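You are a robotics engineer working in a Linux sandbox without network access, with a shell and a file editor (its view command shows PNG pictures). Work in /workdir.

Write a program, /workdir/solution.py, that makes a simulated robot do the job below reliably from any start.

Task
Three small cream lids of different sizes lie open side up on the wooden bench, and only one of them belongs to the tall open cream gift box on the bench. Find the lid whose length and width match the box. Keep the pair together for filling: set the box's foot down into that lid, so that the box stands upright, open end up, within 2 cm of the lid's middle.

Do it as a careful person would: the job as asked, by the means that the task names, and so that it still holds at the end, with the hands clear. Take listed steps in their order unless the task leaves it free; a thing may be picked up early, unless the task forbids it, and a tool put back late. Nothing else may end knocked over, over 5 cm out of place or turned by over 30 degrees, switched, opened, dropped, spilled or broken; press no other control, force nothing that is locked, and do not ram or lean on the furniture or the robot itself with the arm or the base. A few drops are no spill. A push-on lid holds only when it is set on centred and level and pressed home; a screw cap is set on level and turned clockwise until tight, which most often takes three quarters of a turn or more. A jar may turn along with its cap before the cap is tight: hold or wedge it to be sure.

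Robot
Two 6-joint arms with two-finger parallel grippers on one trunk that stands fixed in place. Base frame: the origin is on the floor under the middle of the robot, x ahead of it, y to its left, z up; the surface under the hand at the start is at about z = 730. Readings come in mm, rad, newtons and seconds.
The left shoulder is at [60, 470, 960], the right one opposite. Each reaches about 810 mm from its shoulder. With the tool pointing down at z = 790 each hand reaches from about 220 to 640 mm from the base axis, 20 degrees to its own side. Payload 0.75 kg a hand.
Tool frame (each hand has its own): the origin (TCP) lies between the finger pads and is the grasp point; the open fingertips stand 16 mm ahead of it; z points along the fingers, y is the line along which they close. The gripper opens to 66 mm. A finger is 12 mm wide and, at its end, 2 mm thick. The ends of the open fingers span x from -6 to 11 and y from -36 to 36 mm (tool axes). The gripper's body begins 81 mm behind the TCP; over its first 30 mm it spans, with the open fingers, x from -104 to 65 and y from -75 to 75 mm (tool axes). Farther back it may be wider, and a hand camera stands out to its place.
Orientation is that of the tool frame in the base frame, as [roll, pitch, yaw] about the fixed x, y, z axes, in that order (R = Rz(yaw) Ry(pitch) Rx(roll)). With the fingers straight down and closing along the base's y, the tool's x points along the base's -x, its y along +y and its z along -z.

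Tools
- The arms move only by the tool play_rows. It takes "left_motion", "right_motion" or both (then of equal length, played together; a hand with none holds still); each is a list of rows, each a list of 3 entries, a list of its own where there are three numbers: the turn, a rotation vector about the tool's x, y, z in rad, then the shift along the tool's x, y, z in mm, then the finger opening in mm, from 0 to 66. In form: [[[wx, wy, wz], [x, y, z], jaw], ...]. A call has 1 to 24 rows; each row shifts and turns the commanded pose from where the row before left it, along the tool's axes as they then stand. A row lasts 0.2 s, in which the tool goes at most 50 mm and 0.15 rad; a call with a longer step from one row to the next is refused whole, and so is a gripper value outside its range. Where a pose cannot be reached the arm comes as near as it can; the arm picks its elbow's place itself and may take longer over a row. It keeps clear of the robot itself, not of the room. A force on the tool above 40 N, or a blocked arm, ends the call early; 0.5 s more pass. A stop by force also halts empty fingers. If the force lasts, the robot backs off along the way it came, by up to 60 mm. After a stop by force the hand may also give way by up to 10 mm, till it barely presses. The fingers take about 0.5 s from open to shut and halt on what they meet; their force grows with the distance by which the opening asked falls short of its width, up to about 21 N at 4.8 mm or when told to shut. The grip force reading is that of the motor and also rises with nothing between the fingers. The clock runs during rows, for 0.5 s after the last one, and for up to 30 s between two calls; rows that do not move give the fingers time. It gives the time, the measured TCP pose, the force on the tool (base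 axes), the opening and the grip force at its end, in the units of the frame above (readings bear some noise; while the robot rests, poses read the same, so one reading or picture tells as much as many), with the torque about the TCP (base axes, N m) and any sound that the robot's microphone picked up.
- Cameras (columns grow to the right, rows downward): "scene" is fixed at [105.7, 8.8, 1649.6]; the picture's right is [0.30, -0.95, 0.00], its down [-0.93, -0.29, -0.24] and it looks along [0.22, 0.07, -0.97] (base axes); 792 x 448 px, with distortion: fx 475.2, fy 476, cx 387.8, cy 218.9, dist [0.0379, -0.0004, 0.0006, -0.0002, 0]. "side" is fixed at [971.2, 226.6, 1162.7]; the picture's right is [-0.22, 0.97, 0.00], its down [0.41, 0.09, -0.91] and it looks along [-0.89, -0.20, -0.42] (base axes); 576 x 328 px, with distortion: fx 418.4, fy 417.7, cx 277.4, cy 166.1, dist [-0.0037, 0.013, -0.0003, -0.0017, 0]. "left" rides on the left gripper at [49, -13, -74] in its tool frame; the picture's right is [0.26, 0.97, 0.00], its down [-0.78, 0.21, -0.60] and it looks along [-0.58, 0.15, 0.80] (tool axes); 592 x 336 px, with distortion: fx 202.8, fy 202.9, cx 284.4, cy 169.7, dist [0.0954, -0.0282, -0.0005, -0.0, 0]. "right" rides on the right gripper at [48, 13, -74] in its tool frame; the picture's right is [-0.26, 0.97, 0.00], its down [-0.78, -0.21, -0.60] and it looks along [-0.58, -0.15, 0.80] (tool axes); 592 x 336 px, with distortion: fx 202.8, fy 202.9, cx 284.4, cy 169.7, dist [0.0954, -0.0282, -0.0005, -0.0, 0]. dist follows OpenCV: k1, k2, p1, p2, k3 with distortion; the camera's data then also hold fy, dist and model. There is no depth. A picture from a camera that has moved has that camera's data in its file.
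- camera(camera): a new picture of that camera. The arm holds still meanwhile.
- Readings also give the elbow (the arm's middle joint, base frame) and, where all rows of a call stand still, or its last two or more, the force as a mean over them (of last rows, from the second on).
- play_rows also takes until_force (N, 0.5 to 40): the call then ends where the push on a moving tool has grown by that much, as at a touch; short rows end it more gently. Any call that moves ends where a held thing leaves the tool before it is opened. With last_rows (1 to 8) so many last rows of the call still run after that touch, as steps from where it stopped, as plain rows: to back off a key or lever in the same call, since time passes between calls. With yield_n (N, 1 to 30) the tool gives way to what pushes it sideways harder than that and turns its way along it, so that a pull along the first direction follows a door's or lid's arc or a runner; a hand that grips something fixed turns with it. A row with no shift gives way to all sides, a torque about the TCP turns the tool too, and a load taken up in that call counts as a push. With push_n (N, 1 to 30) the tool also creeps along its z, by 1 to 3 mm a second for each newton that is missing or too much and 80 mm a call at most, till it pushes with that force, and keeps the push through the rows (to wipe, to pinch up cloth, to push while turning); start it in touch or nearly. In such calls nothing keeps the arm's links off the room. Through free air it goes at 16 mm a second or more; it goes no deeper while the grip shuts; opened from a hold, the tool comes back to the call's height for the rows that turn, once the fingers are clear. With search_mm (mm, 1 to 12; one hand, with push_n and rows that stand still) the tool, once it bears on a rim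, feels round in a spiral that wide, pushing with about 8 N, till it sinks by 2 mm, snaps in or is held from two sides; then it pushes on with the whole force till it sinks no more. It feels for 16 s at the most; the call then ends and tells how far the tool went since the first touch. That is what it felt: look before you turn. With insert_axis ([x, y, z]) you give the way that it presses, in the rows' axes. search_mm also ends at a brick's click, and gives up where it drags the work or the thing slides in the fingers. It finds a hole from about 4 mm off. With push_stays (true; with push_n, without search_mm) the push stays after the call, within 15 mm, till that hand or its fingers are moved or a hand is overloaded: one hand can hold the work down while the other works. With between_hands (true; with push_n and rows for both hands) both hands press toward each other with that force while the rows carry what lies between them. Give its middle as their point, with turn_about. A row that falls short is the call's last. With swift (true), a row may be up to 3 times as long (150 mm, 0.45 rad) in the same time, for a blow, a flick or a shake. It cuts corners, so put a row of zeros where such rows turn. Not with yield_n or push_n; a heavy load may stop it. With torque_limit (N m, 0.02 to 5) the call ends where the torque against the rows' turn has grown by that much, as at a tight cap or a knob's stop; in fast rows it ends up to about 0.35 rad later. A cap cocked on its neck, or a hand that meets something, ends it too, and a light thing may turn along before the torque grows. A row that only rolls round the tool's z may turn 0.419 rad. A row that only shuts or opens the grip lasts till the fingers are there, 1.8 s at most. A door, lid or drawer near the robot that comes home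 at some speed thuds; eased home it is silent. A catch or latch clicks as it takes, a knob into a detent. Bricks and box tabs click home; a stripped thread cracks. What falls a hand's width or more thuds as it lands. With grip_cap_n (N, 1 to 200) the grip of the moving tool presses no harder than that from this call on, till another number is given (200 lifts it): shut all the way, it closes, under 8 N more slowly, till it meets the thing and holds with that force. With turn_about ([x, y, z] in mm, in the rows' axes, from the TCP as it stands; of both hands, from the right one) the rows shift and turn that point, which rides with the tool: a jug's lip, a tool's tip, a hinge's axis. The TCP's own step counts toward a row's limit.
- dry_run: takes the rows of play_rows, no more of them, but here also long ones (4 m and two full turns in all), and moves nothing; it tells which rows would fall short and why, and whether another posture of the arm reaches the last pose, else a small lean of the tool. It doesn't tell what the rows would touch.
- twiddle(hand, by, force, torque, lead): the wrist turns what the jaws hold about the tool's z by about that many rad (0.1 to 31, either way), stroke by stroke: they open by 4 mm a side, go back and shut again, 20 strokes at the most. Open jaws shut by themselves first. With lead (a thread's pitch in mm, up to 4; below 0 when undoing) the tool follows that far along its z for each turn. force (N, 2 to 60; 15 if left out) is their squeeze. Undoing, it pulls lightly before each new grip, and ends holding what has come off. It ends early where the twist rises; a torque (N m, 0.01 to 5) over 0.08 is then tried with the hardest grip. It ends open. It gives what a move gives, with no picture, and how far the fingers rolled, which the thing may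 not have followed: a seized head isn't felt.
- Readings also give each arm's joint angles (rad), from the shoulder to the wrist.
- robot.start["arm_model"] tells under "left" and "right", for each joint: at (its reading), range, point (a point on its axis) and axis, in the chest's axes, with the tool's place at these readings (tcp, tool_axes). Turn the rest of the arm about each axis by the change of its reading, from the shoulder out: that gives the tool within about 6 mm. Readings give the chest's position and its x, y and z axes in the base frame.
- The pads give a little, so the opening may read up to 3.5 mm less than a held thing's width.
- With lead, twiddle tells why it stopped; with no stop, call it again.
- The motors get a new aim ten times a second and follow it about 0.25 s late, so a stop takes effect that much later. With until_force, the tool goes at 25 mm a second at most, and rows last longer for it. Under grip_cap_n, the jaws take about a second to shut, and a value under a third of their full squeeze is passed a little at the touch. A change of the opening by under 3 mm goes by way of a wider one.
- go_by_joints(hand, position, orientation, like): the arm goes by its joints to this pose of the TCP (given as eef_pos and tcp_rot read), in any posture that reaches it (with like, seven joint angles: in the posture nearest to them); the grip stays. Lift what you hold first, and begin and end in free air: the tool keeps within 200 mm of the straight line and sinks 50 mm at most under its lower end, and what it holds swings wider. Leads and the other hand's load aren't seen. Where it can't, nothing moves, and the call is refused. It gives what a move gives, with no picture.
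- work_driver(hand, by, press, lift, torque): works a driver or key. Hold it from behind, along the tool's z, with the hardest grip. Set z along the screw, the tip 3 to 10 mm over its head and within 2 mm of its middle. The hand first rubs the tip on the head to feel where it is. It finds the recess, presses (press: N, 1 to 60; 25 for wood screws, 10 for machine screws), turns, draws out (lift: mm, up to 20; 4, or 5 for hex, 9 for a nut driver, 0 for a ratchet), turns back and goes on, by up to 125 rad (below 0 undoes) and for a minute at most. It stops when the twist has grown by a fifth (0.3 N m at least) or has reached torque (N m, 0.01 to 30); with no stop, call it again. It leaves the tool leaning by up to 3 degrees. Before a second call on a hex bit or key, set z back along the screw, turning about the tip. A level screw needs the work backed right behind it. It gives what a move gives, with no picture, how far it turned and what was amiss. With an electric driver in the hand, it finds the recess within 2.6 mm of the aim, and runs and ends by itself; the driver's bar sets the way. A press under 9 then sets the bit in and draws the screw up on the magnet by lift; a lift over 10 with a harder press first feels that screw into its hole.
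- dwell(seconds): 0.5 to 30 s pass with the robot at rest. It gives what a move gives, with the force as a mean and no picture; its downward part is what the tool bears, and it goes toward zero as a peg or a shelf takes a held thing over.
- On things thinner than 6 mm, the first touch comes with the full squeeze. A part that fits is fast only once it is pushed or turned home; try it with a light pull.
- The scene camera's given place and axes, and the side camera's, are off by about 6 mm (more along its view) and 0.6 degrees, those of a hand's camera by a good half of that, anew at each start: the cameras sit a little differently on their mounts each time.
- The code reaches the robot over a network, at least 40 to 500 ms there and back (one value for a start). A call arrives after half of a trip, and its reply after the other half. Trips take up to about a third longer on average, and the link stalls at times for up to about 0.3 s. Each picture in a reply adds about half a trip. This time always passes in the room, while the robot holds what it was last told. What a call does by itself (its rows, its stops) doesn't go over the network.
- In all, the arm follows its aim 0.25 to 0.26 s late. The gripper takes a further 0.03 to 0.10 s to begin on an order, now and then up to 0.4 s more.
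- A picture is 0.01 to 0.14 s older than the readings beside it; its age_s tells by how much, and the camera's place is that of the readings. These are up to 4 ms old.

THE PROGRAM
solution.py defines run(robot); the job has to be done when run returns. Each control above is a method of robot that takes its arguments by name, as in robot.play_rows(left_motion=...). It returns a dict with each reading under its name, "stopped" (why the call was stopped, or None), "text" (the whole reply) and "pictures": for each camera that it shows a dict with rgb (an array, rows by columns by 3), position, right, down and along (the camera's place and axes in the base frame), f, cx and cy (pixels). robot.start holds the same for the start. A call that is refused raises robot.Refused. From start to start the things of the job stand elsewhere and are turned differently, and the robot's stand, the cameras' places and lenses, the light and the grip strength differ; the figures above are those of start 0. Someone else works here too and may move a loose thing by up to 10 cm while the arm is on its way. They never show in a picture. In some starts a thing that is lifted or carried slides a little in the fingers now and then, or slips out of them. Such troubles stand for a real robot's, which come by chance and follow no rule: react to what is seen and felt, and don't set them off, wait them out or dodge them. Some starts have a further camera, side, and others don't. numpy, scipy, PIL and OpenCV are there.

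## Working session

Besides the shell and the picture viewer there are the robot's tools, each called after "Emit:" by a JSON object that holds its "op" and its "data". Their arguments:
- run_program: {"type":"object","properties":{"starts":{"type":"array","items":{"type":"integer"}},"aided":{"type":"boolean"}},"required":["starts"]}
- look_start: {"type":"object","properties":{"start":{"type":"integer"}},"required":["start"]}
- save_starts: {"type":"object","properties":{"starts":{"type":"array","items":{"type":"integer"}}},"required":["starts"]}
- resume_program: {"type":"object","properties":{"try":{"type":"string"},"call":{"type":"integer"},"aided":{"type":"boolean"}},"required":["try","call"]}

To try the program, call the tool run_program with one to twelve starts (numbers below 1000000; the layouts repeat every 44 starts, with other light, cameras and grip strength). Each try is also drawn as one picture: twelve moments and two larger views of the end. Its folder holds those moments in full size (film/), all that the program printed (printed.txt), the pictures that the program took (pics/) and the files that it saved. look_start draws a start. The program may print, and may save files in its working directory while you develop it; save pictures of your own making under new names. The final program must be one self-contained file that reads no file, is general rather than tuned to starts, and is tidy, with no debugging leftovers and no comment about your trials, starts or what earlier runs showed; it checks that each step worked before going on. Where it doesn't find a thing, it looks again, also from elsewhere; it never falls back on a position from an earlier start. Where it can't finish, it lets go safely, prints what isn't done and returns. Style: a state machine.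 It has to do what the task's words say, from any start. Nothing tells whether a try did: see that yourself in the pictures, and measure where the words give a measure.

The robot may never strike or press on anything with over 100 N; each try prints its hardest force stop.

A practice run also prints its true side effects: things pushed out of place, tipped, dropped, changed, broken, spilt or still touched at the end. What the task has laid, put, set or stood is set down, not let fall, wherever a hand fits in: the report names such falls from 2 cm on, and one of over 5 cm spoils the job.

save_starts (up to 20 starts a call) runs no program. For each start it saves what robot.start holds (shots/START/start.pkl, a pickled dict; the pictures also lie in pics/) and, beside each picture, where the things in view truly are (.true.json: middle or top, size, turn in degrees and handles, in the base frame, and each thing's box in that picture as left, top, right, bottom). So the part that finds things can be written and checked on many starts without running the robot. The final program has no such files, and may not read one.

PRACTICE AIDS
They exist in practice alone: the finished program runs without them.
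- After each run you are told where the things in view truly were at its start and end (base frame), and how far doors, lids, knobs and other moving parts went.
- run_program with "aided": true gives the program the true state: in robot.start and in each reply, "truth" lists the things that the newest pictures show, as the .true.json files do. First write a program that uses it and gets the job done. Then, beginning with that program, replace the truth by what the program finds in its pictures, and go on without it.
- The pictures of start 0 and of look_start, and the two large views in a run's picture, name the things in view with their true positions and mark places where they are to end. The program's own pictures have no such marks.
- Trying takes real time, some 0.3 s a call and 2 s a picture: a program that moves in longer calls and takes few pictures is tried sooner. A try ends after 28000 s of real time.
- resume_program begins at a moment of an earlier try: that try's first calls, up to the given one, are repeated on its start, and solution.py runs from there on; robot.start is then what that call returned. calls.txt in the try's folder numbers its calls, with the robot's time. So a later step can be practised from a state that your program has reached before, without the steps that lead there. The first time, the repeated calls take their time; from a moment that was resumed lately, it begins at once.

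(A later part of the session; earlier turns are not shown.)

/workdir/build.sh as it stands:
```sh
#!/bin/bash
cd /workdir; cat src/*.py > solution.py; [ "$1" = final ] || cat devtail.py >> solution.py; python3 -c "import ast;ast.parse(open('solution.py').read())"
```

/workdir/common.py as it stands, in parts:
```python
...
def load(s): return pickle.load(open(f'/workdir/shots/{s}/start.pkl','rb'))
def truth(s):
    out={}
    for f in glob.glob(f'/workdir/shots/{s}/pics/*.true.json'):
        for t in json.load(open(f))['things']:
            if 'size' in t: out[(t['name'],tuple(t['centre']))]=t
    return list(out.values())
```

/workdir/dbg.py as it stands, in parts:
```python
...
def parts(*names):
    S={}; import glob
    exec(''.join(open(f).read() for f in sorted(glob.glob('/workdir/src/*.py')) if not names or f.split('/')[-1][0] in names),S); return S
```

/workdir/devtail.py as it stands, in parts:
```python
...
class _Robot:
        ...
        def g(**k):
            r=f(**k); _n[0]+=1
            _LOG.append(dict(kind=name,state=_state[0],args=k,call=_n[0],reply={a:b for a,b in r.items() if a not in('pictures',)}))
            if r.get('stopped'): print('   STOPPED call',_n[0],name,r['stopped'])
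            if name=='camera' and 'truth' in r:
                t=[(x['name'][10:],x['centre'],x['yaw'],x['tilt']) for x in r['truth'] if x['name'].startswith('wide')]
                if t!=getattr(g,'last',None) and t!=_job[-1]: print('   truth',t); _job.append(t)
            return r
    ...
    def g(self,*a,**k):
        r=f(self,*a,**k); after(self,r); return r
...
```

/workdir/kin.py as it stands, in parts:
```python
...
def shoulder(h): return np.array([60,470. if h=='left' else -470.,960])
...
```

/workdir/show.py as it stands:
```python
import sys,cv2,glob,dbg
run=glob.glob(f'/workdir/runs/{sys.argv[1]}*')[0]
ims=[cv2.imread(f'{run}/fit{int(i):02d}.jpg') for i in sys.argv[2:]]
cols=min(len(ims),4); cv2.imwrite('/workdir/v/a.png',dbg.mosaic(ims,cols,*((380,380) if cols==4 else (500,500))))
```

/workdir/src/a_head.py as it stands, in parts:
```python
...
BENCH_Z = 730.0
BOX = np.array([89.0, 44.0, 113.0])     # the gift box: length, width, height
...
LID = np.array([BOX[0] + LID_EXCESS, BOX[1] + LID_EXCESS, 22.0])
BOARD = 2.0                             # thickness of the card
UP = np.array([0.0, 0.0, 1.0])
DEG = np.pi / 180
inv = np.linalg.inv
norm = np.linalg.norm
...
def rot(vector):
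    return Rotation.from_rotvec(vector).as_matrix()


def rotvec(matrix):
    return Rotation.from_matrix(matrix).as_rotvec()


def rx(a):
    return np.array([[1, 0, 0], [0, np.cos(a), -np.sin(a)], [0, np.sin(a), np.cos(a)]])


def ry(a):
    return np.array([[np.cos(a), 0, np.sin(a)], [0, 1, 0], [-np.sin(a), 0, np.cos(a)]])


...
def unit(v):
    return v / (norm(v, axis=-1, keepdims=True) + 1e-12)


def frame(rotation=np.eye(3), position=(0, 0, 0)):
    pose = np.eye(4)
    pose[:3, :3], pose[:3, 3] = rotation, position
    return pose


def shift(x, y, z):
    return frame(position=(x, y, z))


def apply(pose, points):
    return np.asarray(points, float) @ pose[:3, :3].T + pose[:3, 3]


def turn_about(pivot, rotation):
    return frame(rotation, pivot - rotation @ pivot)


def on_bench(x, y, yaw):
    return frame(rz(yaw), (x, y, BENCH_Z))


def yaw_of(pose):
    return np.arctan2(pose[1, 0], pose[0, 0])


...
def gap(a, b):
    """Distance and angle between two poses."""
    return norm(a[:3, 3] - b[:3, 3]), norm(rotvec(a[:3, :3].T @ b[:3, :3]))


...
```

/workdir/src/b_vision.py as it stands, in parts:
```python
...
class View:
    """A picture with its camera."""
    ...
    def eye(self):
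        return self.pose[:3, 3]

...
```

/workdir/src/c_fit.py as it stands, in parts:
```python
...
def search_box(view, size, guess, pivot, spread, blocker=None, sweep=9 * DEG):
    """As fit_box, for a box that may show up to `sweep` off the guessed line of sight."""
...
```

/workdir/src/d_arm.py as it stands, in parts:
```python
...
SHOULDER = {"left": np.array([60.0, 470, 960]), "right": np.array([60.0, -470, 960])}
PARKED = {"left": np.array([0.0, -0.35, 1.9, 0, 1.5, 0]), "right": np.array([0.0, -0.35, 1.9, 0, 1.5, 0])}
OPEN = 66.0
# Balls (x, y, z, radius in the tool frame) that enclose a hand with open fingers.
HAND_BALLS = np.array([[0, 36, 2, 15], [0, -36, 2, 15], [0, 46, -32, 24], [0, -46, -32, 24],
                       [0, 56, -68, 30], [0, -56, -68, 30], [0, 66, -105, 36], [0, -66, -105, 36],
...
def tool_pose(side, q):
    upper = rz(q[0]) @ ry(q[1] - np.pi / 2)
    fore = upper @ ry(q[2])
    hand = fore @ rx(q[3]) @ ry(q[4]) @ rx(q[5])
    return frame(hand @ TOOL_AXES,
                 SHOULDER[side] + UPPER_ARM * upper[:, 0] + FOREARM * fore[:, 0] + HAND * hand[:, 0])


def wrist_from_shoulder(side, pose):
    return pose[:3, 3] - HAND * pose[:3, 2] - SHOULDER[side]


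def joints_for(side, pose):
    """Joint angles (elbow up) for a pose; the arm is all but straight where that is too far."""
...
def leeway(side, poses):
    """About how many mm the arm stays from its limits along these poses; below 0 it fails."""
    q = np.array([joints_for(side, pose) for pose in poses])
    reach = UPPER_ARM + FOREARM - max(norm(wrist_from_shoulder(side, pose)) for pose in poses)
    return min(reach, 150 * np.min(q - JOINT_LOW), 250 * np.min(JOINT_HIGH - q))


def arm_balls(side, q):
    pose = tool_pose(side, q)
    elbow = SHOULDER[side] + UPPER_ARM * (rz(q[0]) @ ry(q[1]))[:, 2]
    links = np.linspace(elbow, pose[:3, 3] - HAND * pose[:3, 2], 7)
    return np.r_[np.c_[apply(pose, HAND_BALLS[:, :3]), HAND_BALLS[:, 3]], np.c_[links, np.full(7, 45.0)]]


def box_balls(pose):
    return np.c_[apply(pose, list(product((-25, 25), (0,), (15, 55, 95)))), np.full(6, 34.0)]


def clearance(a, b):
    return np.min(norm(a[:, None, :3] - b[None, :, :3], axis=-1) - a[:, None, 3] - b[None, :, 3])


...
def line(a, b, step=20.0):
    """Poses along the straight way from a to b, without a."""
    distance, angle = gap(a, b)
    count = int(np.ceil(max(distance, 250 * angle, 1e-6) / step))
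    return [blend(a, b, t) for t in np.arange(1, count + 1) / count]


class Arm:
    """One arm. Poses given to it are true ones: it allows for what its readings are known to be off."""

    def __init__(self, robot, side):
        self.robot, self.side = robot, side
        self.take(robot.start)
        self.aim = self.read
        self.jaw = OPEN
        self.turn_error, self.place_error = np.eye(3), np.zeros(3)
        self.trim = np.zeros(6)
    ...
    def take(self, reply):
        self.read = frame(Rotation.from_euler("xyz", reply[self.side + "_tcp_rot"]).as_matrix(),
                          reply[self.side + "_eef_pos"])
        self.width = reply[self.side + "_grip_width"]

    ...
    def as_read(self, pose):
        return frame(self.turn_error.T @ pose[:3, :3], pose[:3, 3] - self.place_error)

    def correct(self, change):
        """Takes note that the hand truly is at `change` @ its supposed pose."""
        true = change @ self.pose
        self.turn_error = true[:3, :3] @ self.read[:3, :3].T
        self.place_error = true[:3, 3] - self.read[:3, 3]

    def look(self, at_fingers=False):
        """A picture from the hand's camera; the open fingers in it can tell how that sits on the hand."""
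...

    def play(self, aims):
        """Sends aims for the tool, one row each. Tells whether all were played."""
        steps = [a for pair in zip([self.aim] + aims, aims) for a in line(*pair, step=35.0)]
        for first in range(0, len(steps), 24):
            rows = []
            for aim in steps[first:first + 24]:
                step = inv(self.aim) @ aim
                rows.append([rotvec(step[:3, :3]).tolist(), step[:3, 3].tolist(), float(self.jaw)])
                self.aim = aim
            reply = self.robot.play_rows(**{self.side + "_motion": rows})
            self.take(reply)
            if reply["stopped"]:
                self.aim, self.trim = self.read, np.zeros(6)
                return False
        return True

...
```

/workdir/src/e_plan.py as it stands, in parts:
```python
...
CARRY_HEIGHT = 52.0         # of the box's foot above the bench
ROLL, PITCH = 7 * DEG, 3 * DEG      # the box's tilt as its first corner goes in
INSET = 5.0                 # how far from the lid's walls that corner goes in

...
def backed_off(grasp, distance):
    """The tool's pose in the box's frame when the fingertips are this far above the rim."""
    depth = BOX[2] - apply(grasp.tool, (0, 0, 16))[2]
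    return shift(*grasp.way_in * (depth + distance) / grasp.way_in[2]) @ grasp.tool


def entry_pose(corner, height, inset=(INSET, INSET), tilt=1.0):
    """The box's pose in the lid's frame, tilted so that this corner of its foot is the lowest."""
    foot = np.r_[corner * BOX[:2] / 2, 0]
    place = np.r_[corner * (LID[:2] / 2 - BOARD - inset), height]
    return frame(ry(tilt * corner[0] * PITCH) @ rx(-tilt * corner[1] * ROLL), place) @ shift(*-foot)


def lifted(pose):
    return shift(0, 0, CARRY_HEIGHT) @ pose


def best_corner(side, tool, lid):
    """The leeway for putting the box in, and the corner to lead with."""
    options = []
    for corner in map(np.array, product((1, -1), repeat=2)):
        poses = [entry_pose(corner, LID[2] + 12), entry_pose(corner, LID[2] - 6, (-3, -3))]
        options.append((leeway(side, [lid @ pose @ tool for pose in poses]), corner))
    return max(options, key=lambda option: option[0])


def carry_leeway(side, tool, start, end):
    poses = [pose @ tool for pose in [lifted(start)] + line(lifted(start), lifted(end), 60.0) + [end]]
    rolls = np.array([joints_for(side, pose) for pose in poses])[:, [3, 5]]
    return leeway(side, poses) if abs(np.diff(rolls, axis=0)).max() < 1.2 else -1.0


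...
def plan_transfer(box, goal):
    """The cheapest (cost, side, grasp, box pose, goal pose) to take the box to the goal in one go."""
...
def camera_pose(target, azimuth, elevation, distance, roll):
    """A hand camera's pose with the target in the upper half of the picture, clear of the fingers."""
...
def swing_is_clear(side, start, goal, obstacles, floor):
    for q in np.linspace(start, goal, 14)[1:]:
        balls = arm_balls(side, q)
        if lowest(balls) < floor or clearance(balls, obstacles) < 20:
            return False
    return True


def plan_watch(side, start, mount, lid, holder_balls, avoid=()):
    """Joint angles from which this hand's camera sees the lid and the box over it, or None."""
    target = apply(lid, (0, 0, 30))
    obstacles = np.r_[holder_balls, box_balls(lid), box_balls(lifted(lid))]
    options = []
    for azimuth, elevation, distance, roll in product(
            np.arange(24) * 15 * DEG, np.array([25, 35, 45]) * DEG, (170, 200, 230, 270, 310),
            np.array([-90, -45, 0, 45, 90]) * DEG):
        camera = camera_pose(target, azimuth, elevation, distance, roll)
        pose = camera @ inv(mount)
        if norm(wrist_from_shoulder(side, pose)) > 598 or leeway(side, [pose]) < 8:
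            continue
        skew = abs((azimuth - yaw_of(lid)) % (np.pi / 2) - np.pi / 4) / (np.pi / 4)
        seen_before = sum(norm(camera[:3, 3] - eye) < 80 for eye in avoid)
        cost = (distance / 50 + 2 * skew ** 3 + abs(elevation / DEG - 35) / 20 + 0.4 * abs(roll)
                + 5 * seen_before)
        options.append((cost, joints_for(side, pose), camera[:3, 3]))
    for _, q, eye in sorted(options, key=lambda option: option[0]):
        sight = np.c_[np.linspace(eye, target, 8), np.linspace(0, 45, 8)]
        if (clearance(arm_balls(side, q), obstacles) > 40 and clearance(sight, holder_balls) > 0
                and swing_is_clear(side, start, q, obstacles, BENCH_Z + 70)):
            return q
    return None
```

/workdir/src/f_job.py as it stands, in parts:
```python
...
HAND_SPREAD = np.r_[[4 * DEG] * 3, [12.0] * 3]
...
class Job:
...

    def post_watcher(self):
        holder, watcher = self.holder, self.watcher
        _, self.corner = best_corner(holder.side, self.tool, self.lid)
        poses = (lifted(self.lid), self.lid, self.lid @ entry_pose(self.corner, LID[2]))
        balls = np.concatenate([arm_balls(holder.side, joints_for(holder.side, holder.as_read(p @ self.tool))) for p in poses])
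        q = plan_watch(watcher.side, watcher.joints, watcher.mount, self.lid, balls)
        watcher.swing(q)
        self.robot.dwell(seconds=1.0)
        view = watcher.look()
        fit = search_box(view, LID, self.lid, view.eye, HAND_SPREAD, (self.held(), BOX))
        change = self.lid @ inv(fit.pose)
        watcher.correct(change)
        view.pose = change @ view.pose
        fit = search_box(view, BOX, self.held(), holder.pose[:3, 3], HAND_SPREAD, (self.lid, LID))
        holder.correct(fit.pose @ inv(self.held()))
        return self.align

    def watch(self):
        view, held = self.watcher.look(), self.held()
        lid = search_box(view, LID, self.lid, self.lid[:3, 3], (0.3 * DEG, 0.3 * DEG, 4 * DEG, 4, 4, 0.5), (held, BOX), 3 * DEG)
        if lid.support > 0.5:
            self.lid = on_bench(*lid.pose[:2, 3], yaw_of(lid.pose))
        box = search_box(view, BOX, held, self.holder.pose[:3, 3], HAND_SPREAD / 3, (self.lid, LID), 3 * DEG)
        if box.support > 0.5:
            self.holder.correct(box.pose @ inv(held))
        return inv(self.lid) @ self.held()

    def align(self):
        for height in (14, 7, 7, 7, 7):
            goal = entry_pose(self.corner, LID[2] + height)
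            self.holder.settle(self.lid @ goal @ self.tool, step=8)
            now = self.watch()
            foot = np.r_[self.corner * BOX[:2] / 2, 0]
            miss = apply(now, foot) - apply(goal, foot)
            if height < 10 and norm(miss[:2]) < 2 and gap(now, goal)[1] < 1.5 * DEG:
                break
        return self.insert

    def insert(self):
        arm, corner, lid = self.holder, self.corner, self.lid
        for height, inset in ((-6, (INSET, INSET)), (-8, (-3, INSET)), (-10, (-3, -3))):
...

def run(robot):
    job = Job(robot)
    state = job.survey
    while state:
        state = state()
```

```bash
cd /workdir; python3 - <<'E'
import re
p='src/d_arm.py'; s=open(p).read()
old=s[s.index("    def play(self, aims):"):]
new='''    def play(self, aims, **options):
        """Sends aims for the tool, one row each. Raises Interrupted if the robot stops early."""
        steps = [a for pair in zip([self.aim] + aims, aims) for a in line(*pair, step=35.0)]
        for first in range(0, len(steps), 24):
            rows, aim = [], self.aim
            for goal in steps[first:first + 24]:
                step, aim = inv(aim) @ goal, goal
                rows.append([rotvec(step[:3, :3]).tolist(), step[:3, 3].tolist(), float(self.jaw)])
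            reply = self.robot.play_rows(**{self.side + "_motion": rows}, **options)
            self.take(reply)
            self.aim = aim
            if reply["stopped"]:
                self.aim, self.trim = self.read, np.zeros(6)
                raise Interrupted(f"the {self.side} arm stopped: {reply['stopped']}")

    def follow(self, path):
        """Follows joint angles, leading the shoulder by its friction while it rises."""
        aims, last = [], self.joints
        for q in path:
            if abs(q[1] - last[1]) > 0.006:
                self.rising, last = q[1] < last[1], q
            lead = -5e-5 * norm(wrist_from_shoulder(self.side, tool_pose(self.side, q))[:2]) * self.rising
            aims.append(tool_pose(self.side, q + self.trim + lead * np.eye(6)[1]))
        self.play(aims)

    def swing(self, goal):
        """Goes to joint angles, all joints together."""
        count = int(np.ceil(abs(goal - self.joints).max() / 0.06)) + 1
        self.trim = np.zeros(6)
        self.follow(np.linspace(self.joints, goal, count + 1)[1:])

    def glide(self, *goals, step=20.0):
        """Goes in straight lines through the goals, `step` mm a row."""
        goals = [self.as_read(goal) for goal in goals]
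        poses = [p for pair in zip([self.read] + goals, goals) for p in line(*pair, step)]
        self.follow([joints_for(self.side, pose) for pose in poses])

    def take_up(self, target, share):
        """Aims beyond by a share of what the soft joints have left of the way to the target."""
        self.trim = np.clip(self.trim + share * (target - self.joints), -0.03, 0.03)

    def settle(self, goal, tolerance=2.0, step=20.0):
        """Glides to the goal and corrects until the readings agree with it."""
        self.glide(goal, step=step)
        target = joints_for(self.side, self.as_read(goal))
        for _ in range(4):
            distance, angle = gap(self.pose, goal)
            if max(distance, 100 * angle) < tolerance:
                break
            self.take_up(target, 0.7)
            self.follow([target])

    def ease(self, goals, point, step, free=False):
        """Takes a point that rides with the tool along straight lines, never raising the shoulder.

        The shoulder sticks when it turns back, so the tool rather tips outward about the point.
        With `free` nothing is touched on the way, and what is left of it goes into the trim.
        """
        goals = [pose @ shift(*point) for pose in [self.read] + [self.as_read(goal) for goal in goals]]
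        path = [self.joints]
        for pose in (p for pair in zip(goals, goals[1:]) for p in line(*pair, step)):
            axis = unit(np.cross(UP, pose[:3, 3] - SHOULDER[self.side]))
            for tip in np.arange(0, 4, 0.1) * DEG:
                q = joints_for(self.side, turn_about(pose[:3, 3], rot(tip * axis)) @ pose @ shift(*-point))
                if q[1] >= path[-1][1]:
                    break
            path.append(q)
        self.follow(path[1:])
        if free:
            self.take_up(path[-1], 0.5)

    def grip(self, opening):
        self.jaw = opening
        self.play([self.aim] * 4, grip_cap_n=GRIP_FORCE)


'''
s=s.replace(old,new)
s=s.replace('OPEN = 66.0\n','OPEN = 66.0\nGRIP_FORCE = 11.0       # N; the full squeeze would crush the box\n')
s=s.replace('class Arm:\n','class Interrupted(Exception):\n    """The robot ended a move early."""\n\n\nclass Arm:\n')
open(p,'w').write(s)

p='src/e_plan.py'; s=open(p).read()
s=s.replace('''ROLL, PITCH = 7 * DEG, 3 * DEG      # the box's tilt as its first corner goes in
INSET = 5.0                 # how far from the lid's walls that corner goes in''','''ROLL, PITCH = 13 * DEG, 8 * DEG     # the box's tilt as its first corner goes in
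INSET = 7.0                 # how far from the lid's walls that corner goes in''')
old=s[s.index("def entry_pose"):s.index("def lifted")]
new='''def foot_corner(corner):
    return np.r_[corner * BOX[:2] / 2, 0]


def entry_pose(corner, depth, inset=INSET, tilt=1.0):
    """The box's pose in the lid's frame, with this corner of its foot lowest, `depth` under the rim."""
    place = np.r_[corner * (LID[:2] / 2 - BOARD - inset), LID[2] - depth]
    return frame(ry(tilt * corner[0] * PITCH) @ rx(-tilt * corner[1] * ROLL), place) @ shift(*-foot_corner(corner))


'''
s=s.replace(old,new)
old=s[s.index("def best_corner"):s.index("def carry_leeway")]
new='''def best_corner(side, tool, lid):
    """The leeway for putting the box in, and the corner to lead with: one from which the shoulder sinks."""
    options = [(-np.inf, None)]
    for corner in map(np.array, product((1, -1), repeat=2)):
        poses = [lid @ entry_pose(corner, *stage) @ tool for stage in ((-30,), (5,), (20, -8, 0))]
        if joints_for(side, poses[2])[1] > joints_for(side, poses[1])[1] + 0.06:
            options.append((leeway(side, poses), corner))
    return max(options, key=lambda option: option[0])


'''
s=s.replace(old,new)
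open(p,'w').write(s)
E
cat t_plan.py
```

```text
import time; from common import *; from dbg import *
S=parts('a','b','c','d','e'); globals().update(S)
np.set_printoptions(precision=2,suppress=True,linewidth=150)
for s in range(32):
    T={t['name']:t for t in truth(s)}; b,l=T['wide gift box'],T['wide gift box lid']; st=load(s)
    t=time.time()
    cost,side,g,start,end=plan_transfer(on_bench(*b['centre'][:2],b['yaw']*DEG),on_bench(*l['centre'][:2],l['yaw']*DEG))
    if side is None: print(s,'none'); continue
    o='left' if side=='right' else 'right'
    tool=frame(Rotation.from_euler('xyz',st[o+'_tcp_rot']).as_matrix(),st[o+'_eef_pos']); mount=inv(tool)@View(st['pictures'][o]).pose
    hb=np.concatenate([arm_balls(side,joints_for(side,p)) for p in (lifted(end)@g.tool,end@g.tool,end@entry_pose(best_corner(side,g.tool,end)[1],25)@g.tool)])
    q=plan_watch(o,PARKED[o],mount,end,hb)
    eye=None if q is None else apply(inv(end),(tool_pose(o,q)@mount)[:3,3]).round()
    print(s,f'{time.time()-t:.1f}s cost {cost:.1f}',side,'pinch' if g.width<5 else 'wide',round(np.arccos(-g.tool[2,2])/DEG),g.tool[0,3],'lee',round(leeway(side,[start@g.tool])),round(leeway(side,[end@g.tool])),'eye',eye)
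st=load(2); v=View(st['pictures']['scene']); ims=[]
for s,c in ((2,'scene'),(6,'scene'),(0,'side')):
  st=load(s); v=View(st['pictures'][c]); im=st['pictures'][c]['rgb'][:,:,::-1].copy()
  for h in SHOULDER:
    tool=frame(Rotation.from_euler('xyz',st[h+'_tcp_rot']).as_matrix(),st[h+'_eef_pos'])
    for b in arm_balls(h,joints_for(h,tool)):
        p=v.project(b[:3]); cv2.circle(im,tuple(p.astype(int)),int(b[3]*v.focal[0]/((b[:3]-v.eye)@v.pose[:3,2])),(0,255,0),1)
  ims.append(im)
cv2.imwrite('v/a.png',mosaic(ims,3,560,330))
print(tool_pose('left',PARKED['left']))
```

```bash
cd /workdir; python3 - <<'E'
p='src/e_plan.py'; s=open(p).read()
s=s.replace("np.array([25, 35, 45]) * DEG, (170, 200, 230, 270, 310),","np.array([25, 35, 45, 55]) * DEG, (170, 200, 230, 270, 310, 360, 420),")
open(p,'w').write(s)
s=open('t_plan.py').read()
s=s[:s.index("st=load(2)")].replace("[1],25)","[1],-30)@g.tool,end@entry_pose(best_corner(side,g.tool,end)[1],5)").replace("'eye',eye)","'cor',round(best_corner(side,g.tool,end)[0]),'eye',eye, None if eye is None else round(norm(eye)))")
open('t_plan.py','w').write(s)
E
python3 t_plan.py
```

```text
0 0.9s cost 1.7 right wide 30 0.0 lee 63 44 cor 53 eye [155. 139. 127.] 244
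1 0.5s cost 0.9 left wide 20 0.0 lee 93 43 cor 55 eye [ 179. -107.  127.] 244
2 0.5s cost 3.8 left wide 30 -24.0 lee 46 32 cor 45 eye [  61. -199.  127.] 244
3 0.7s cost 0.5 left wide 20 0.0 lee 62 51 cor 62 eye [ 162. -131.  127.] 244
4 0.5s cost 3.3 left wide 30 0.0 lee 51 31 cor 40 eye [150. 145. 127.] 244
5 0.3s cost 4.3 right pinch 20 -43.5 lee 46 64 cor 67 eye [-185.  161.  144.] 284
6 0.4s cost 5.4 right pinch 30 -43.5 lee 42 52 cor 57 eye [199.  61. 127.] 244
7 0.4s cost 7.7 right pinch 30 -43.5 lee 31 61 cor 73 eye [-134.  160.  127.] 244
8 0.5s cost 5.5 right pinch 30 -43.5 lee 73 45 cor 43 eye [196.  71. 127.] 244
9 0.4s cost 5.9 right pinch 30 -43.5 lee 45 46 cor 33 eye [202. -50. 127.] 244
10 0.7s cost 4.4 left wide 30 -24.0 lee 23 31 cor 44 eye [  97. -161.  162.] 248
11 0.6s cost 6.1 right pinch 30 -43.5 lee 49 40 cor 53 eye [152. 142. 127.] 244
12 0.9s cost 1.0 left wide 20 0.0 lee 67 46 cor 57 eye [-214. -119.  144.] 284
13 0.8s cost 3.0 right wide 30 -24.0 lee 60 45 cor 55 eye [ 51. 239. 144.] 284
14 0.4s cost 2.5 right wide 30 0.0 lee 65 40 cor 52 eye [-215.  181.  161.] 324
15 0.5s cost 4.5 right pinch 20 -43.5 lee 53 51 cor 61 eye [139. 155. 127.] 244
16 0.5s cost 7.6 right wide 50 0.0 lee 29 18 cor 31 eye None None
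17 0.5s cost 4.7 right pinch 20 -43.5 lee 56 58 cor 68 eye [111. 218. 144.] 284
18 0.6s cost 5.8 right pinch 30 -43.5 lee 45 91 cor 62 eye [139. 155. 127.] 244
19 0.8s cost 4.3 right wide 40 0.0 lee 29 51 cor 51 eye [-243.  140.  161.] 323
20 0.5s cost 5.6 right pinch 30 -43.5 lee 54 73 cor 50 eye [184.  98. 127.] 244
21 0.6s cost 2.3 right wide 30 0.0 lee 41 66 cor 75 eye [166. 125. 127.] 244
22 0.7s cost 3.5 right wide 30 -24.0 lee 85 37 cor 47 eye [120. 171. 127.] 244
23 0.7s cost 9.9 right pinch 30 -43.5 lee 73 20 cor 30 eye [-172.  139.  185.] 288
24 0.8s cost 2.2 left wide 30 -12.0 lee 34 41 cor 51 eye [ 164. -128.  127.] 244
25 0.9s cost 9.5 left pinch 30 -43.5 lee 87 24 cor 31 eye [-137. -157.  127.] 244
26 0.8s cost 0.1 left wide 10 0.0 lee 75 63 cor 72 eye [ 208. -130.  144.] 284
27 0.8s cost 2.4 left wide 30 -24.0 lee 57 42 cor 51 eye [ 111. -152.  162.] 248
28 0.5s cost 1.0 right wide 20 0.0 lee 50 87 cor 42 eye [193. 151. 144.] 284
29 0.5s cost 5.4 right pinch 30 -43.5 lee 60 49 cor 52 eye [199.  97. 185.] 289
30 0.6s cost 2.2 left wide 30 0.0 lee 36 34 cor 45 eye [ 182. -101.  127.] 244
31 0.5s cost 5.4 right pinch 30 -43.5 lee 52 50 cor 54 eye [-137.  157.  127.] 244
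```

```bash
cd /workdir; cat > t16.py <<'E'
import time; from common import *; from dbg import *
S=parts('a','b','c','d','e'); globals().update(S)
np.set_printoptions(precision=2,suppress=True,linewidth=150)
for s in range(32):
    T={t['name']:t for t in truth(s)}; b,l=T['wide gift box'],T['wide gift box lid']
    print(s,b['centre'][:2],l['centre'][:2],l['yaw'],end=' | ')
s=16
T={t['name']:t for t in truth(s)}; b,l=T['wide gift box'],T['wide gift box lid']; st=load(s)
cost,side,g,start,end=plan_transfer(on_bench(*b['centre'][:2],b['yaw']*DEG),on_bench(*l['centre'][:2],l['yaw']*DEG))
o='left'
tool=frame(Rotation.from_euler('xyz',st[o+'_tcp_rot']).as_matrix(),st[o+'_eef_pos']); mount=inv(tool)@View(st['pictures'][o]).pose
c=best_corner(side,g.tool,end)[1]
hb=np.concatenate([arm_balls(side,joints_for(side,p)) for p in (lifted(end)@g.tool,end@g.tool,end@entry_pose(c,-30)@g.tool,end@entry_pose(c,5)@g.tool)])
print(); print(end,(end@g.tool),[joints_for(side,p@g.tool) for p in (start,end)])
target=apply(end,(0,0,30)); obstacles=np.r_[hb,box_balls(end),box_balls(lifted(end))]
from collections import Counter
C=Counter()
for az,el,d,roll in product(np.arange(24)*15*DEG,np.array([25,35,45,55])*DEG,(170,200,230,270,310,360,420),np.array([-90,-45,0,45,90])*DEG):
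    cam=camera_pose(target,az,el,d,roll); pose=cam@inv(mount)
    if leeway(o,[pose])<8: continue
    q=joints_for(o,pose); sight=np.c_[np.linspace(cam[:3,3],target,8),np.linspace(0,45,8)]
    C[(clearance(arm_balls(o,q),obstacles)>40,clearance(sight,hb)>0,swing_is_clear(o,PARKED[o],q,obstacles,BENCH_Z+70))]+=1
print(C)
E
python3 t16.py
```

```text
0 [266.0, 66.0] [492.0, 30.0] -132.0 | 1 [356.0, -25.0] [478.0, 10.0] 106.0 | 2 [371.0, -22.0] [516.0, -1.0] 178.0 | 3 [296.0, 43.0] [441.0, -17.0] 144.0 | 4 [531.0, 16.0] [402.0, -2.0] -134.0 | 5 [494.0, -30.0] [612.0, -199.0] -34.0 | 6 [316.0, 6.0] [610.0, -112.0] -77.0 | 7 [423.0, 75.0] [583.0, -135.0] -175.0 | 8 [409.0, 52.0] [604.0, -98.0] 115.0 | 9 [408.0, -32.0] [610.0, -116.0] -61.0 | 10 [467.0, 132.0] [559.0, 19.0] -76.0 | 11 [424.0, 76.0] [631.0, -136.0] 77.0 | 12 [310.0, 33.0] [445.0, 32.0] 16.0 | 13 [381.0, -22.0] [574.0, -75.0] -3.0 | 14 [353.0, -1.0] [609.0, -210.0] 145.0 | 15 [373.0, 66.0] [519.0, -71.0] 57.0 | 16 [349.0, -30.0] [629.0, -52.0] -179.0 | 17 [453.0, -1.0] [539.0, -151.0] -153.0 | 18 [401.0, 97.0] [525.0, -74.0] -93.0 | 19 [332.0, 69.0] [534.0, -80.0] -165.0 | 20 [355.0, 113.0] [443.0, -101.0] -88.0 | 21 [342.0, 40.0] [579.0, -189.0] 83.0 | 22 [300.0, 21.0] [573.0, -7.0] 35.0 | 23 [419.0, 16.0] [590.0, -33.0] -36.0 | 24 [389.0, 30.0] [525.0, 19.0] -82.0 | 25 [426.0, 49.0] [533.0, -24.0] 26.0 | 26 [294.0, 136.0] [489.0, 88.0] 137.0 | 27 [369.0, -55.0] [514.0, -45.0] 129.0 | 28 [313.0, 43.0] [520.0, -157.0] 52.0 | 29 [448.0, -17.0] [617.0, -117.0] 94.0 | 30 [408.0, 49.0] [472.0, -57.0] 119.0 | 31 [334.0, -17.0] [576.0, -61.0] 154.0 | 
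[[  1.    -0.02   0.   629.  ]
 [  0.02   1.     0.   -52.  ]
 [  0.     0.     1.   730.  ]
 [  0.     0.     0.     1.  ]] [[ -0.64  -0.02   0.77 629.  ]
 [ -0.01   1.     0.01 -52.  ]
 [ -0.77   0.    -0.64 823.  ]
 [  0.     0.     0.     1.  ]] [array([ 1.25,  1.28,  0.62, -0.76,  1.69,  2.12]), array([ 0.78,  1.34,  0.49, -0.84,  0.8 ,  1.22])]
Counter({(np.False_, np.False_, False): 309, (np.True_, np.False_, True): 144, (np.False_, np.False_, True): 44, (np.False_, np.True_, False): 32, (np.True_, np.False_, False): 1})
```

```bash
cd /workdir; python3 - <<'E'
p='src/e_plan.py'; s=open(p).read()
old=s[s.index("def plan_watch"):]
new='''def hidden_share(eye, points, balls):
    """The share of the points that the balls hide from the eye."""
    rays, centres = points - eye, balls[:, :3] - eye
    along = np.clip(unit(rays) @ centres.T, 0, norm(rays, axis=1)[:, None])
    return np.mean(np.any(norm(along[..., None] * unit(rays)[:, None] - centres, axis=-1) < balls[:, 3], 1))


def plan_watch(side, start, mount, lid, holder_balls, avoid=()):
    """Joint angles from which this hand's camera sees the lid and the box over it, or None."""
    target = apply(lid, (0, 0, 30))
    points = apply(lid, list(product((-45, 45), (-22, 22), (0, 22, 55, 90))))
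    obstacles = np.r_[holder_balls, box_balls(lid), box_balls(lifted(lid))]
    options = []
    for azimuth, elevation, distance in product(np.arange(36) * 10 * DEG, np.array([25, 35, 45, 55]) * DEG,
                                                (170, 195, 220, 250, 280, 320, 370, 420)):
        eye = camera_pose(target, azimuth, elevation, distance, 0)[:3, 3]
        if norm(eye - SHOULDER[side]) < 760:
            skew = abs((azimuth - yaw_of(lid)) % (np.pi / 2) - np.pi / 4) / (np.pi / 4)
            cost = (distance / 50 + 2 * skew ** 3 + abs(elevation / DEG - 35) / 20
                    + 8 * hidden_share(eye, points, holder_balls)
                    + 5 * sum(norm(eye - other) < 80 for other in avoid))
            options.append((cost, azimuth, elevation, distance))
    for (_, *place), roll in product(sorted(options), np.array([0, 30, -30, 60, -60, 90, -90]) * DEG):
        pose = camera_pose(target, *place, roll) @ inv(mount)
        if leeway(side, [pose]) > 8:
            q = joints_for(side, pose)
            if (clearance(arm_balls(side, q), obstacles) > 35
                    and swing_is_clear(side, start, q, obstacles, BENCH_Z + 70)):
                return q
    return None


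'''
s=s.replace(old,new); open(p,'w').write(s)
E
python3 t_plan.py | awk '{print $1,$2,$6,$7,$NF, $(NF-3),$(NF-2),$(NF-1)}' | paste - - 
```

```text
0 0.7s wide 30 234 [148. 133. 123.]	1 0.7s wide 20 264 157. -163. 136.]
2 0.4s wide 30 268 109. -174. 173.]	3 0.5s wide 20 264 163. -157. 136.]
4 0.5s wide 30 234 [143. 139. 123.]	5 0.2s pinch 20 294 [-176. 183. 148.]
6 0.4s pinch 30 268 [182. 93. 173.]	7 0.3s pinch 30 234 [-114. 163. 123.]
8 0.4s pinch 30 235 [193. -52. 123.]	9 0.4s pinch 30 268 159. -129. 173.]
10 0.4s wide 30 234 143. -139. 123.]	11 0.3s pinch 30 234 [146. 136. 123.]
12 0.6s wide 20 265 [-188. -127. 136.]	13 0.4s wide 30 294 [-99. 234. 148.]
14 0.3s wide 30 294 [-230. 107. 148.]	15 0.3s pinch 20 234 [146. 136. 123.]
16 0.4s wide 50 294 [-83. 240. 148.]	17 0.3s pinch 20 268 [123. 164. 173.]
18 0.3s pinch 30 234 [146. 136. 123.]	19 0.4s wide 40 268 [117. 168. 173.]
20 0.4s pinch 30 234 [185. -75. 123.]	21 0.2s wide 30 234 [159. 120. 123.]
22 0.3s wide 30 234 [114. 163. 123.]	23 0.3s pinch 30 234 [-117. 161. 123.]
24 0.4s wide 30 234 133. -148. 123.]	25 0.4s pinch 30 234 [-117. -161. 123.]
26 0.5s wide 10 268 [196. -60. 173.]	27 0.6s wide 30 234 131. -150. 123.]
28 0.6s wide 20 268 [195. 63. 173.]	29 0.5s pinch 30 268 [184. 90. 173.]
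30 0.5s wide 30 234 155. -125. 123.]	31 0.4s pinch 30 234 [-117. 161. 123.]
```

```bash
cd /workdir; python3 - <<'E'
p='src/f_job.py'; s=open(p).read()
old=s[s.index("    def post_watcher"):s.index("def run(robot)")]
new='''    def post_watcher(self):
        holder, watcher = self.holder, self.watcher
        _, self.corner = best_corner(holder.side, self.tool, self.lid)
        poses = [lifted(self.lid), self.lid] + [self.lid @ entry_pose(self.corner, d) for d in (-30, 5)]
        balls = np.concatenate([arm_balls(holder.side, joints_for(holder.side, holder.as_read(p @ self.tool))) for p in poses])
        q = plan_watch(watcher.side, watcher.joints, watcher.mount, self.lid, balls)
        watcher.swing(q)
        self.robot.dwell(seconds=1.0)
        view = watcher.look()
        fit = search_box(view, LID, self.lid, view.eye, HAND_SPREAD, (self.held(), BOX))
        change = self.lid @ inv(fit.pose)
        watcher.correct(change)
        view.pose = change @ view.pose
        fit = search_box(view, BOX, self.held(), holder.pose[:3, 3], HAND_SPREAD, (self.lid, LID))
        holder.correct(fit.pose @ inv(self.held()))
        return self.align

    def watch(self):
        view, held = self.watcher.look(), self.held()
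        lid = search_box(view, LID, self.lid, self.lid[:3, 3], (0.3 * DEG, 0.3 * DEG, 4 * DEG, 4, 4, 0.5), (held, BOX), 4 * DEG)
        if lid.support > 0.5:
            self.lid = on_bench(*lid.pose[:2, 3], yaw_of(lid.pose))
        box = search_box(view, BOX, held, self.holder.pose[:3, 3], HAND_SPREAD / 3, (self.lid, LID), 3 * DEG)
        if box.support > 0.5:
            self.holder.correct(box.pose @ inv(held))
        return inv(self.lid) @ self.held()

    def lead(self, *stages, step=2.0, free=False):
        goals = [self.lid @ entry_pose(self.corner, *stage) @ self.tool for stage in stages]
        self.holder.ease(goals, apply(inv(self.tool), foot_corner(self.corner)), step, free)

    def corner_miss(self, now, depth):
        foot = foot_corner(self.corner)
        return apply(now, foot) - apply(entry_pose(self.corner, depth), foot)

    def align(self):
        self.holder.glide(self.lid @ entry_pose(self.corner, -34) @ self.tool, step=10)
        self.holder.settle(self.lid @ entry_pose(self.corner, -14) @ self.tool, tolerance=4, step=6)
        self.watch()
        for _ in range(4):
            self.lead((-6,), step=3, free=True)
            if norm(self.corner_miss(self.watch(), -6)[:2]) < 2.5:
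                break
        return self.enter

    def enter(self):
        for _ in range(3):
            self.lead((5,), free=True)
            if self.corner_miss(self.watch(), 5)[2] < 1.5:
                break
        return self.seat

    def seat(self):
        self.lead((6, -2, 0.85))
        self.watch()
        self.lead((11, -2, 0.5), (19, -4, 0.1))
        self.watch()
        self.lead((23, 1, 0))
        self.watch()
        return self.release

    def release(self):
        arm = self.holder
        arm.grip(self.grasp.opening)
        box = self.held()
        arm.glide(box @ backed_off(self.grasp, 30), step=8)
        self.tool = inv(box) @ arm.pose
        self.watch()
        return None


'''
s=s.replace(old,new); open(p,'w').write(s)
E
./build.sh
```

```text
(no output)
```

Emit:
{"op": "run_program", "data": {"starts": [1], "aided": true}}

```text
start 1: the program ran to its end; ended at 89 s after 47 calls; force stops 0; side effects: none; picture: runs/007_start1/film.png
truly, at the start (base frame, mm): wide gift box middle [356.0, -25.0, 786.0], turned -45.0 degrees; wide gift box lid middle [478.0, 10.0, 741.0], turned 106.0 degrees; slim gift box lid middle [355.0, 129.0, 741.0], turned -45.0 degrees; front left blank near short wall middle [374.0, 242.0, 731.0], turned to 0.0 degrees (shut 0.0, open 90.0); front right blank near short wall middle [488.0, 127.0, 731.0], turned to 0.0 degrees (shut 0.0, open 90.0); front left blank right long wall middle [462.0, 250.0, 731.0], turned to 0.0 degrees (shut 0.0, open 90.0); front right blank left long wall middle [498.0, 215.0, 731.0], turned to 0.0 degrees (shut 0.0, open 90.0); box blank middle [417.0, 290.0, 731.0], turned -42.0 degrees; box blank middle [537.0, 170.0, 731.0],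 turned -49.0 degrees; front left blank left long wall middle [373.0, 330.0, 731.0], turned to 0.0 degrees (shut 0.0, open 90.0); front right blank right long wall middle [577.0, 124.0, 731.0], turned to 0.0 degrees (shut 0.0, open 90.0); front left blank far short wall middle [461.0, 338.0, 731.0], turned to 0.0 degrees (shut 0.0, open 90.0); front right blank far short wall middle [587.0, 212.0, 731.0], turned to 0.0 degrees (shut 0.0, open 90.0); maroon gift box lid middle [468.0, -168.0, 736.0], turned -45.0 degrees; rear right blank near short wall middle [624.0, 261.0, 731.0], turned to 0.0 degrees (shut 0.0, open 90.0); batch card middle [269.0, 396.0, 731.0], turned -45.0 degrees
truly, at the end (base frame, mm): wide gift box middle [459.0, 16.0, 788.0], turned -69.0 degrees; wide gift box lid middle [460.0, 16.0, 741.0], turned 110.0 degrees; maroon gift box lid middle [468.0, -168.0, 736.0], turned -45.0 degrees; front right blank near short wall middle [488.0, 127.0, 731.0], turned to 0.0 degrees (shut 0.0, open 90.0); slim gift box lid middle [355.0, 129.0, 741.0], turned -45.0 degrees; front right blank right long wall middle [577.0, 124.0, 731.0], turned to 0.0 degrees (shut 0.0, open 90.0); box blank middle [537.0, 170.0, 731.0], turned -49.0 degrees; taped tray middle [640.0, 53.0, 739.0], turned -41.0 degrees; front right blank left long wall middle [498.0, 215.0, 731.0], turned to 0.0 degrees (shut 0.0, open 90.0); front left blank right long wall middle [462.0, 250.0, 731.0], turned to 0.0 degrees (shut 0.0, open 90.0); front left blank near short wall middle [374.0, 242.0, 731.0], turned to 0.0 degrees (shut 0.0, open 90.0); front right blank far short wall middle [587.0, 212.0, 731.0], turned to 0.0 degrees (shut 0.0, open 90.0); box blank middle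 [417.0, 290.0, 731.0], turned -42.0 degrees; maroon box lid middle [742.0, -49.0, 738.0], turned -48.0 degrees; rear right blank near short wall middle [624.0, 261.0, 731.0], turned to 0.0 degrees (shut 0.0, open 90.0); front left blank far short wall middle [461.0, 338.0, 731.0], turned to 0.0 degrees (shut 0.0, open 90.0)
truly, parts that move: front left blank near short wall turns from 0 (shut) to 90 (open) degrees: 0 at the start, 0 to 0 on the way, 0 at the end; front right blank near short wall turns from 0 (shut) to 90 (open) degrees: 0 at the start, 0 to 0 on the way, 0 at the end; front left blank right long wall turns from 0 (shut) to 90 (open) degrees: 0 at the start, 0 to 0 on the way, 0 at the end; front right blank left long wall turns from 0 (shut) to 90 (open) degrees: 0 at the start, 0 to 0 on the way, 0 at the end; front left blank left long wall turns from 0 (shut) to 90 (open) degrees: 0 at the start, 0 to 0 on the way, 0 at the end; front right blank right long wall turns from 0 (shut) to 90 (open) degrees: 0 at the start, 0 to 0 on the way, 0 at the end; front left blank far short wall turns from 0 (shut) to 90 (open) degrees: 0 at the start, 0 to 0 on the way, 0 at the end; front right blank far short wall turns from 0 (shut) to 90 (open) degrees: 0 at the start, 0 to 0 on the way, 0 at the end
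78.0, 10.0, 741.0], 106.0, 0)]
   fit#8 lid sup 0.97 n 27 d [0.1 0.1 0.1] [ 0.1 -0.1 -0.2]
   fit#9 box sup 0.73 n 54 d [ 1.2  2.3 -3.2] [ 0.1  0.1 -0.5]
  call 33 rel [ 1.6  7.7 40.5] [12.9 -7.4 -0.3] corner z [51.1 41.4 39.7 29.9] lid [479.7  17.3] -72.7 aim-read [-1.1 -2.  12.4] F [13.7, -14.8, -2.1]
   truth [('box', [473.0, 10.0, 826.0], -75.0, 15), ('box lid', [478.0, 10.0, 741.0], 106.0, 0)]
   fit#10 lid sup 0.97 n 27 d [-0.1 -0.   0.1] [0.2 0.  0.1]
   fit#11 box sup 0.74 n 53 d [-0.4 -0.3 -0.5] [ 0.  -0.1  0.7]
  call 35 rel [ 5.1  5.7 40.8] [13.  -8.1  0.8] corner z [52.  42.1 39.5 29.6] lid [479.6  17.3] -72.6 aim-read [-1.3 -1.4  7. ] F [10.6, -12.7, 1.1]
STATE enter call 35
   truth [('box', [471.0, 10.0, 814.0], -76.0, 14), ('box lid', [478.0, 10.0, 741.0], 106.0, 0)]
   fit#12 lid sup 0.82 n 21 d [ 0.   0.2 -0.1] [ 0.2 -0.   0.2]
   fit#13 box sup 0.73 n 47 d [1.7 0.1 0.6] [ 0.1 -0.1 -1.7]
  call 37 rel [ 6.   5.2 28.6] [13.1 -7.8 -2.1] corner z [39.6 29.7 27.5 17.6] lid [479.6  17.4] -72.4 aim-read [-1.2  1.9 -7.4] F [2.5, -3.8, 4.4]
STATE seat call 37
   truth [('box', [461.0, 16.0, 806.0], -74.0, 11), ('box lid', [473.0, 15.0, 741.0], 107.0, 0)]
   fit#14 lid sup 0.91 n 15 d [-5.5  3.5 -0. ] [0.1 0.  1.4]
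   fit#15 box sup 0.72 n 40 d [ 1.2 -2.9  0.8] [ 0.9 -0.1 -2.2]
  call 39 rel [ 1.3  0.2 20.4] [10.8 -4.4 -3.5] corner z [27.9 19.7 21.  12.8] lid [474.1  20.9] -71.0 aim-read [-0.  -1.4 -2.9] F [-12.7, 16.9, 0.1]
   truth [('box', [459.0, 19.0, 789.0], -71.0, 1), ('box lid', [460.0, 18.0, 741.0], 109.0, 0)]
   fit#16 lid sup 0.80 n 14 d [-15.6   2.4   0.1] [ 0.  -0.1  2.5]
   fit#17 box sup 0.84 n 37 d [-2.2  3.7 -0.4] [-0.6  0.2  0.8]
  call 42 rel [-3.8  5.1  0.5] [ 1.1 -1.2 -1.9] corner z [ 1.8  1.  -0.1 -0.9] lid [458.6  23.3] -68.5 aim-read [ 2.   0.4 -4.2] F [-15.6, 15.9, 1.0]
   truth [('box', [459.0, 16.0, 788.0], -69.0, 0), ('box lid', [460.0, 16.0, 741.0], 110.0, 0)]
   fit#18 lid sup 0.74 n 16 d [-0.5 -2.  -0.1] [0.2 0.  0.1]
   fit#19 box sup 0.88 n 40 d [-0.5 -0.8  0.7] [-0.   0.2  0.6]
  call 44 rel [-3.2  4.  -0.2] [ 0.5 -0.2  0.6] corner z [ 0.2 -0.2 -0.2 -0.5] lid [458.1  21.4] -68.3 aim-read [-3.2 -2.2 -7.6] F [-14.1, 18.0, 3.9]
STATE release call 44
   fit#20 lid sup 0.82 n 18 d [-0.2  0.3 -0.1] [0.2 0.  0.4]
   fit#21 box sup 0.95 n 44 d [ 0.  -1.4  1. ] [ 0.1 -0.   0. ]
  call 47 rel [-1.3  3.9  0.9] [ 0.6 -0.2  0.1] corner z [1.3 0.8 0.9 0.5] lid [457.9  21.6] -68.0 aim-read [ 3.8  1.5 18.7] F [10.6, -11.8, -4.5]
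```

```bash
cd /workdir
sed -n 18,34p runs/007_start1/printed.txt; python3 show.py 007 6 8 9 14 18 21
```

```text
STATE carry call 22
   truth [('box', [478.0, 8.0, 842.0], -73.0, 1), ('box lid', [478.0, 10.0, 741.0], 106.0, 0)]
   fit#5 box sup 0.79 n 65 d [ 0.3 -0.1 -0.1] [ 0.  -0.1  0. ]
  in hand True [ 1.2 -0.7 93.8] want [ 0.  0. 93.] [0.2 0.4 0.4] width 42.7
STATE post_watcher call 25
   truth [('box', [479.0, 8.0, 842.0], -73.0, 1), ('box lid', [478.0, 10.0, 741.0], 106.0, 0)]
   fit#6 lid sup 0.94 n 23 d [ 9.6 -7.6  8.5] [ 2.1  0.9 -3.2]
   fit#7 box sup 0.75 n 47 d [-1.2 -1.6  2. ] [-1.4 -0.8  3.3]
   corner [-1 -1] errs [(array([ 1. , 11.4,  2.7]), array([-1.3,  1. ,  3.7])), (array([-4.4, 10.1, -4.4]), array([-2.1, -0.9,  3.2]))]
STATE align call 29
   truth [('box', [474.0, 14.0, 826.0], -76.0, 14), ('box lid', [478.0, 10.0, 741.0], 106.0, 0)]
   fit#8 lid sup 0.97 n 27 d [0.1 0.1 0.1] [ 0.1 -0.1 -0.2]
   fit#9 box sup 0.73 n 54 d [ 1.2  2.3 -3.2] [ 0.1  0.1 -0.5]
  call 33 rel [ 1.6  7.7 40.5] [12.9 -7.4 -0.3] corner z [51.1 41.4 39.7 29.9] lid [479.7  17.3] -72.7 aim-read [-1.1 -2.  12.4] F [13.7, -14.8, -2.1]
   truth [('box', [473.0, 10.0, 826.0], -75.0, 15), ('box lid', [478.0, 10.0, 741.0], 106.0, 0)]
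   fit#10 lid sup 0.97 n 27 d [-0.1 -0.   0.1] [0.2 0.  0.1]
   fit#11 box sup 0.74 n 53 d [-0.4 -0.3 -0.5] [ 0.  -0.1  0.7]
```

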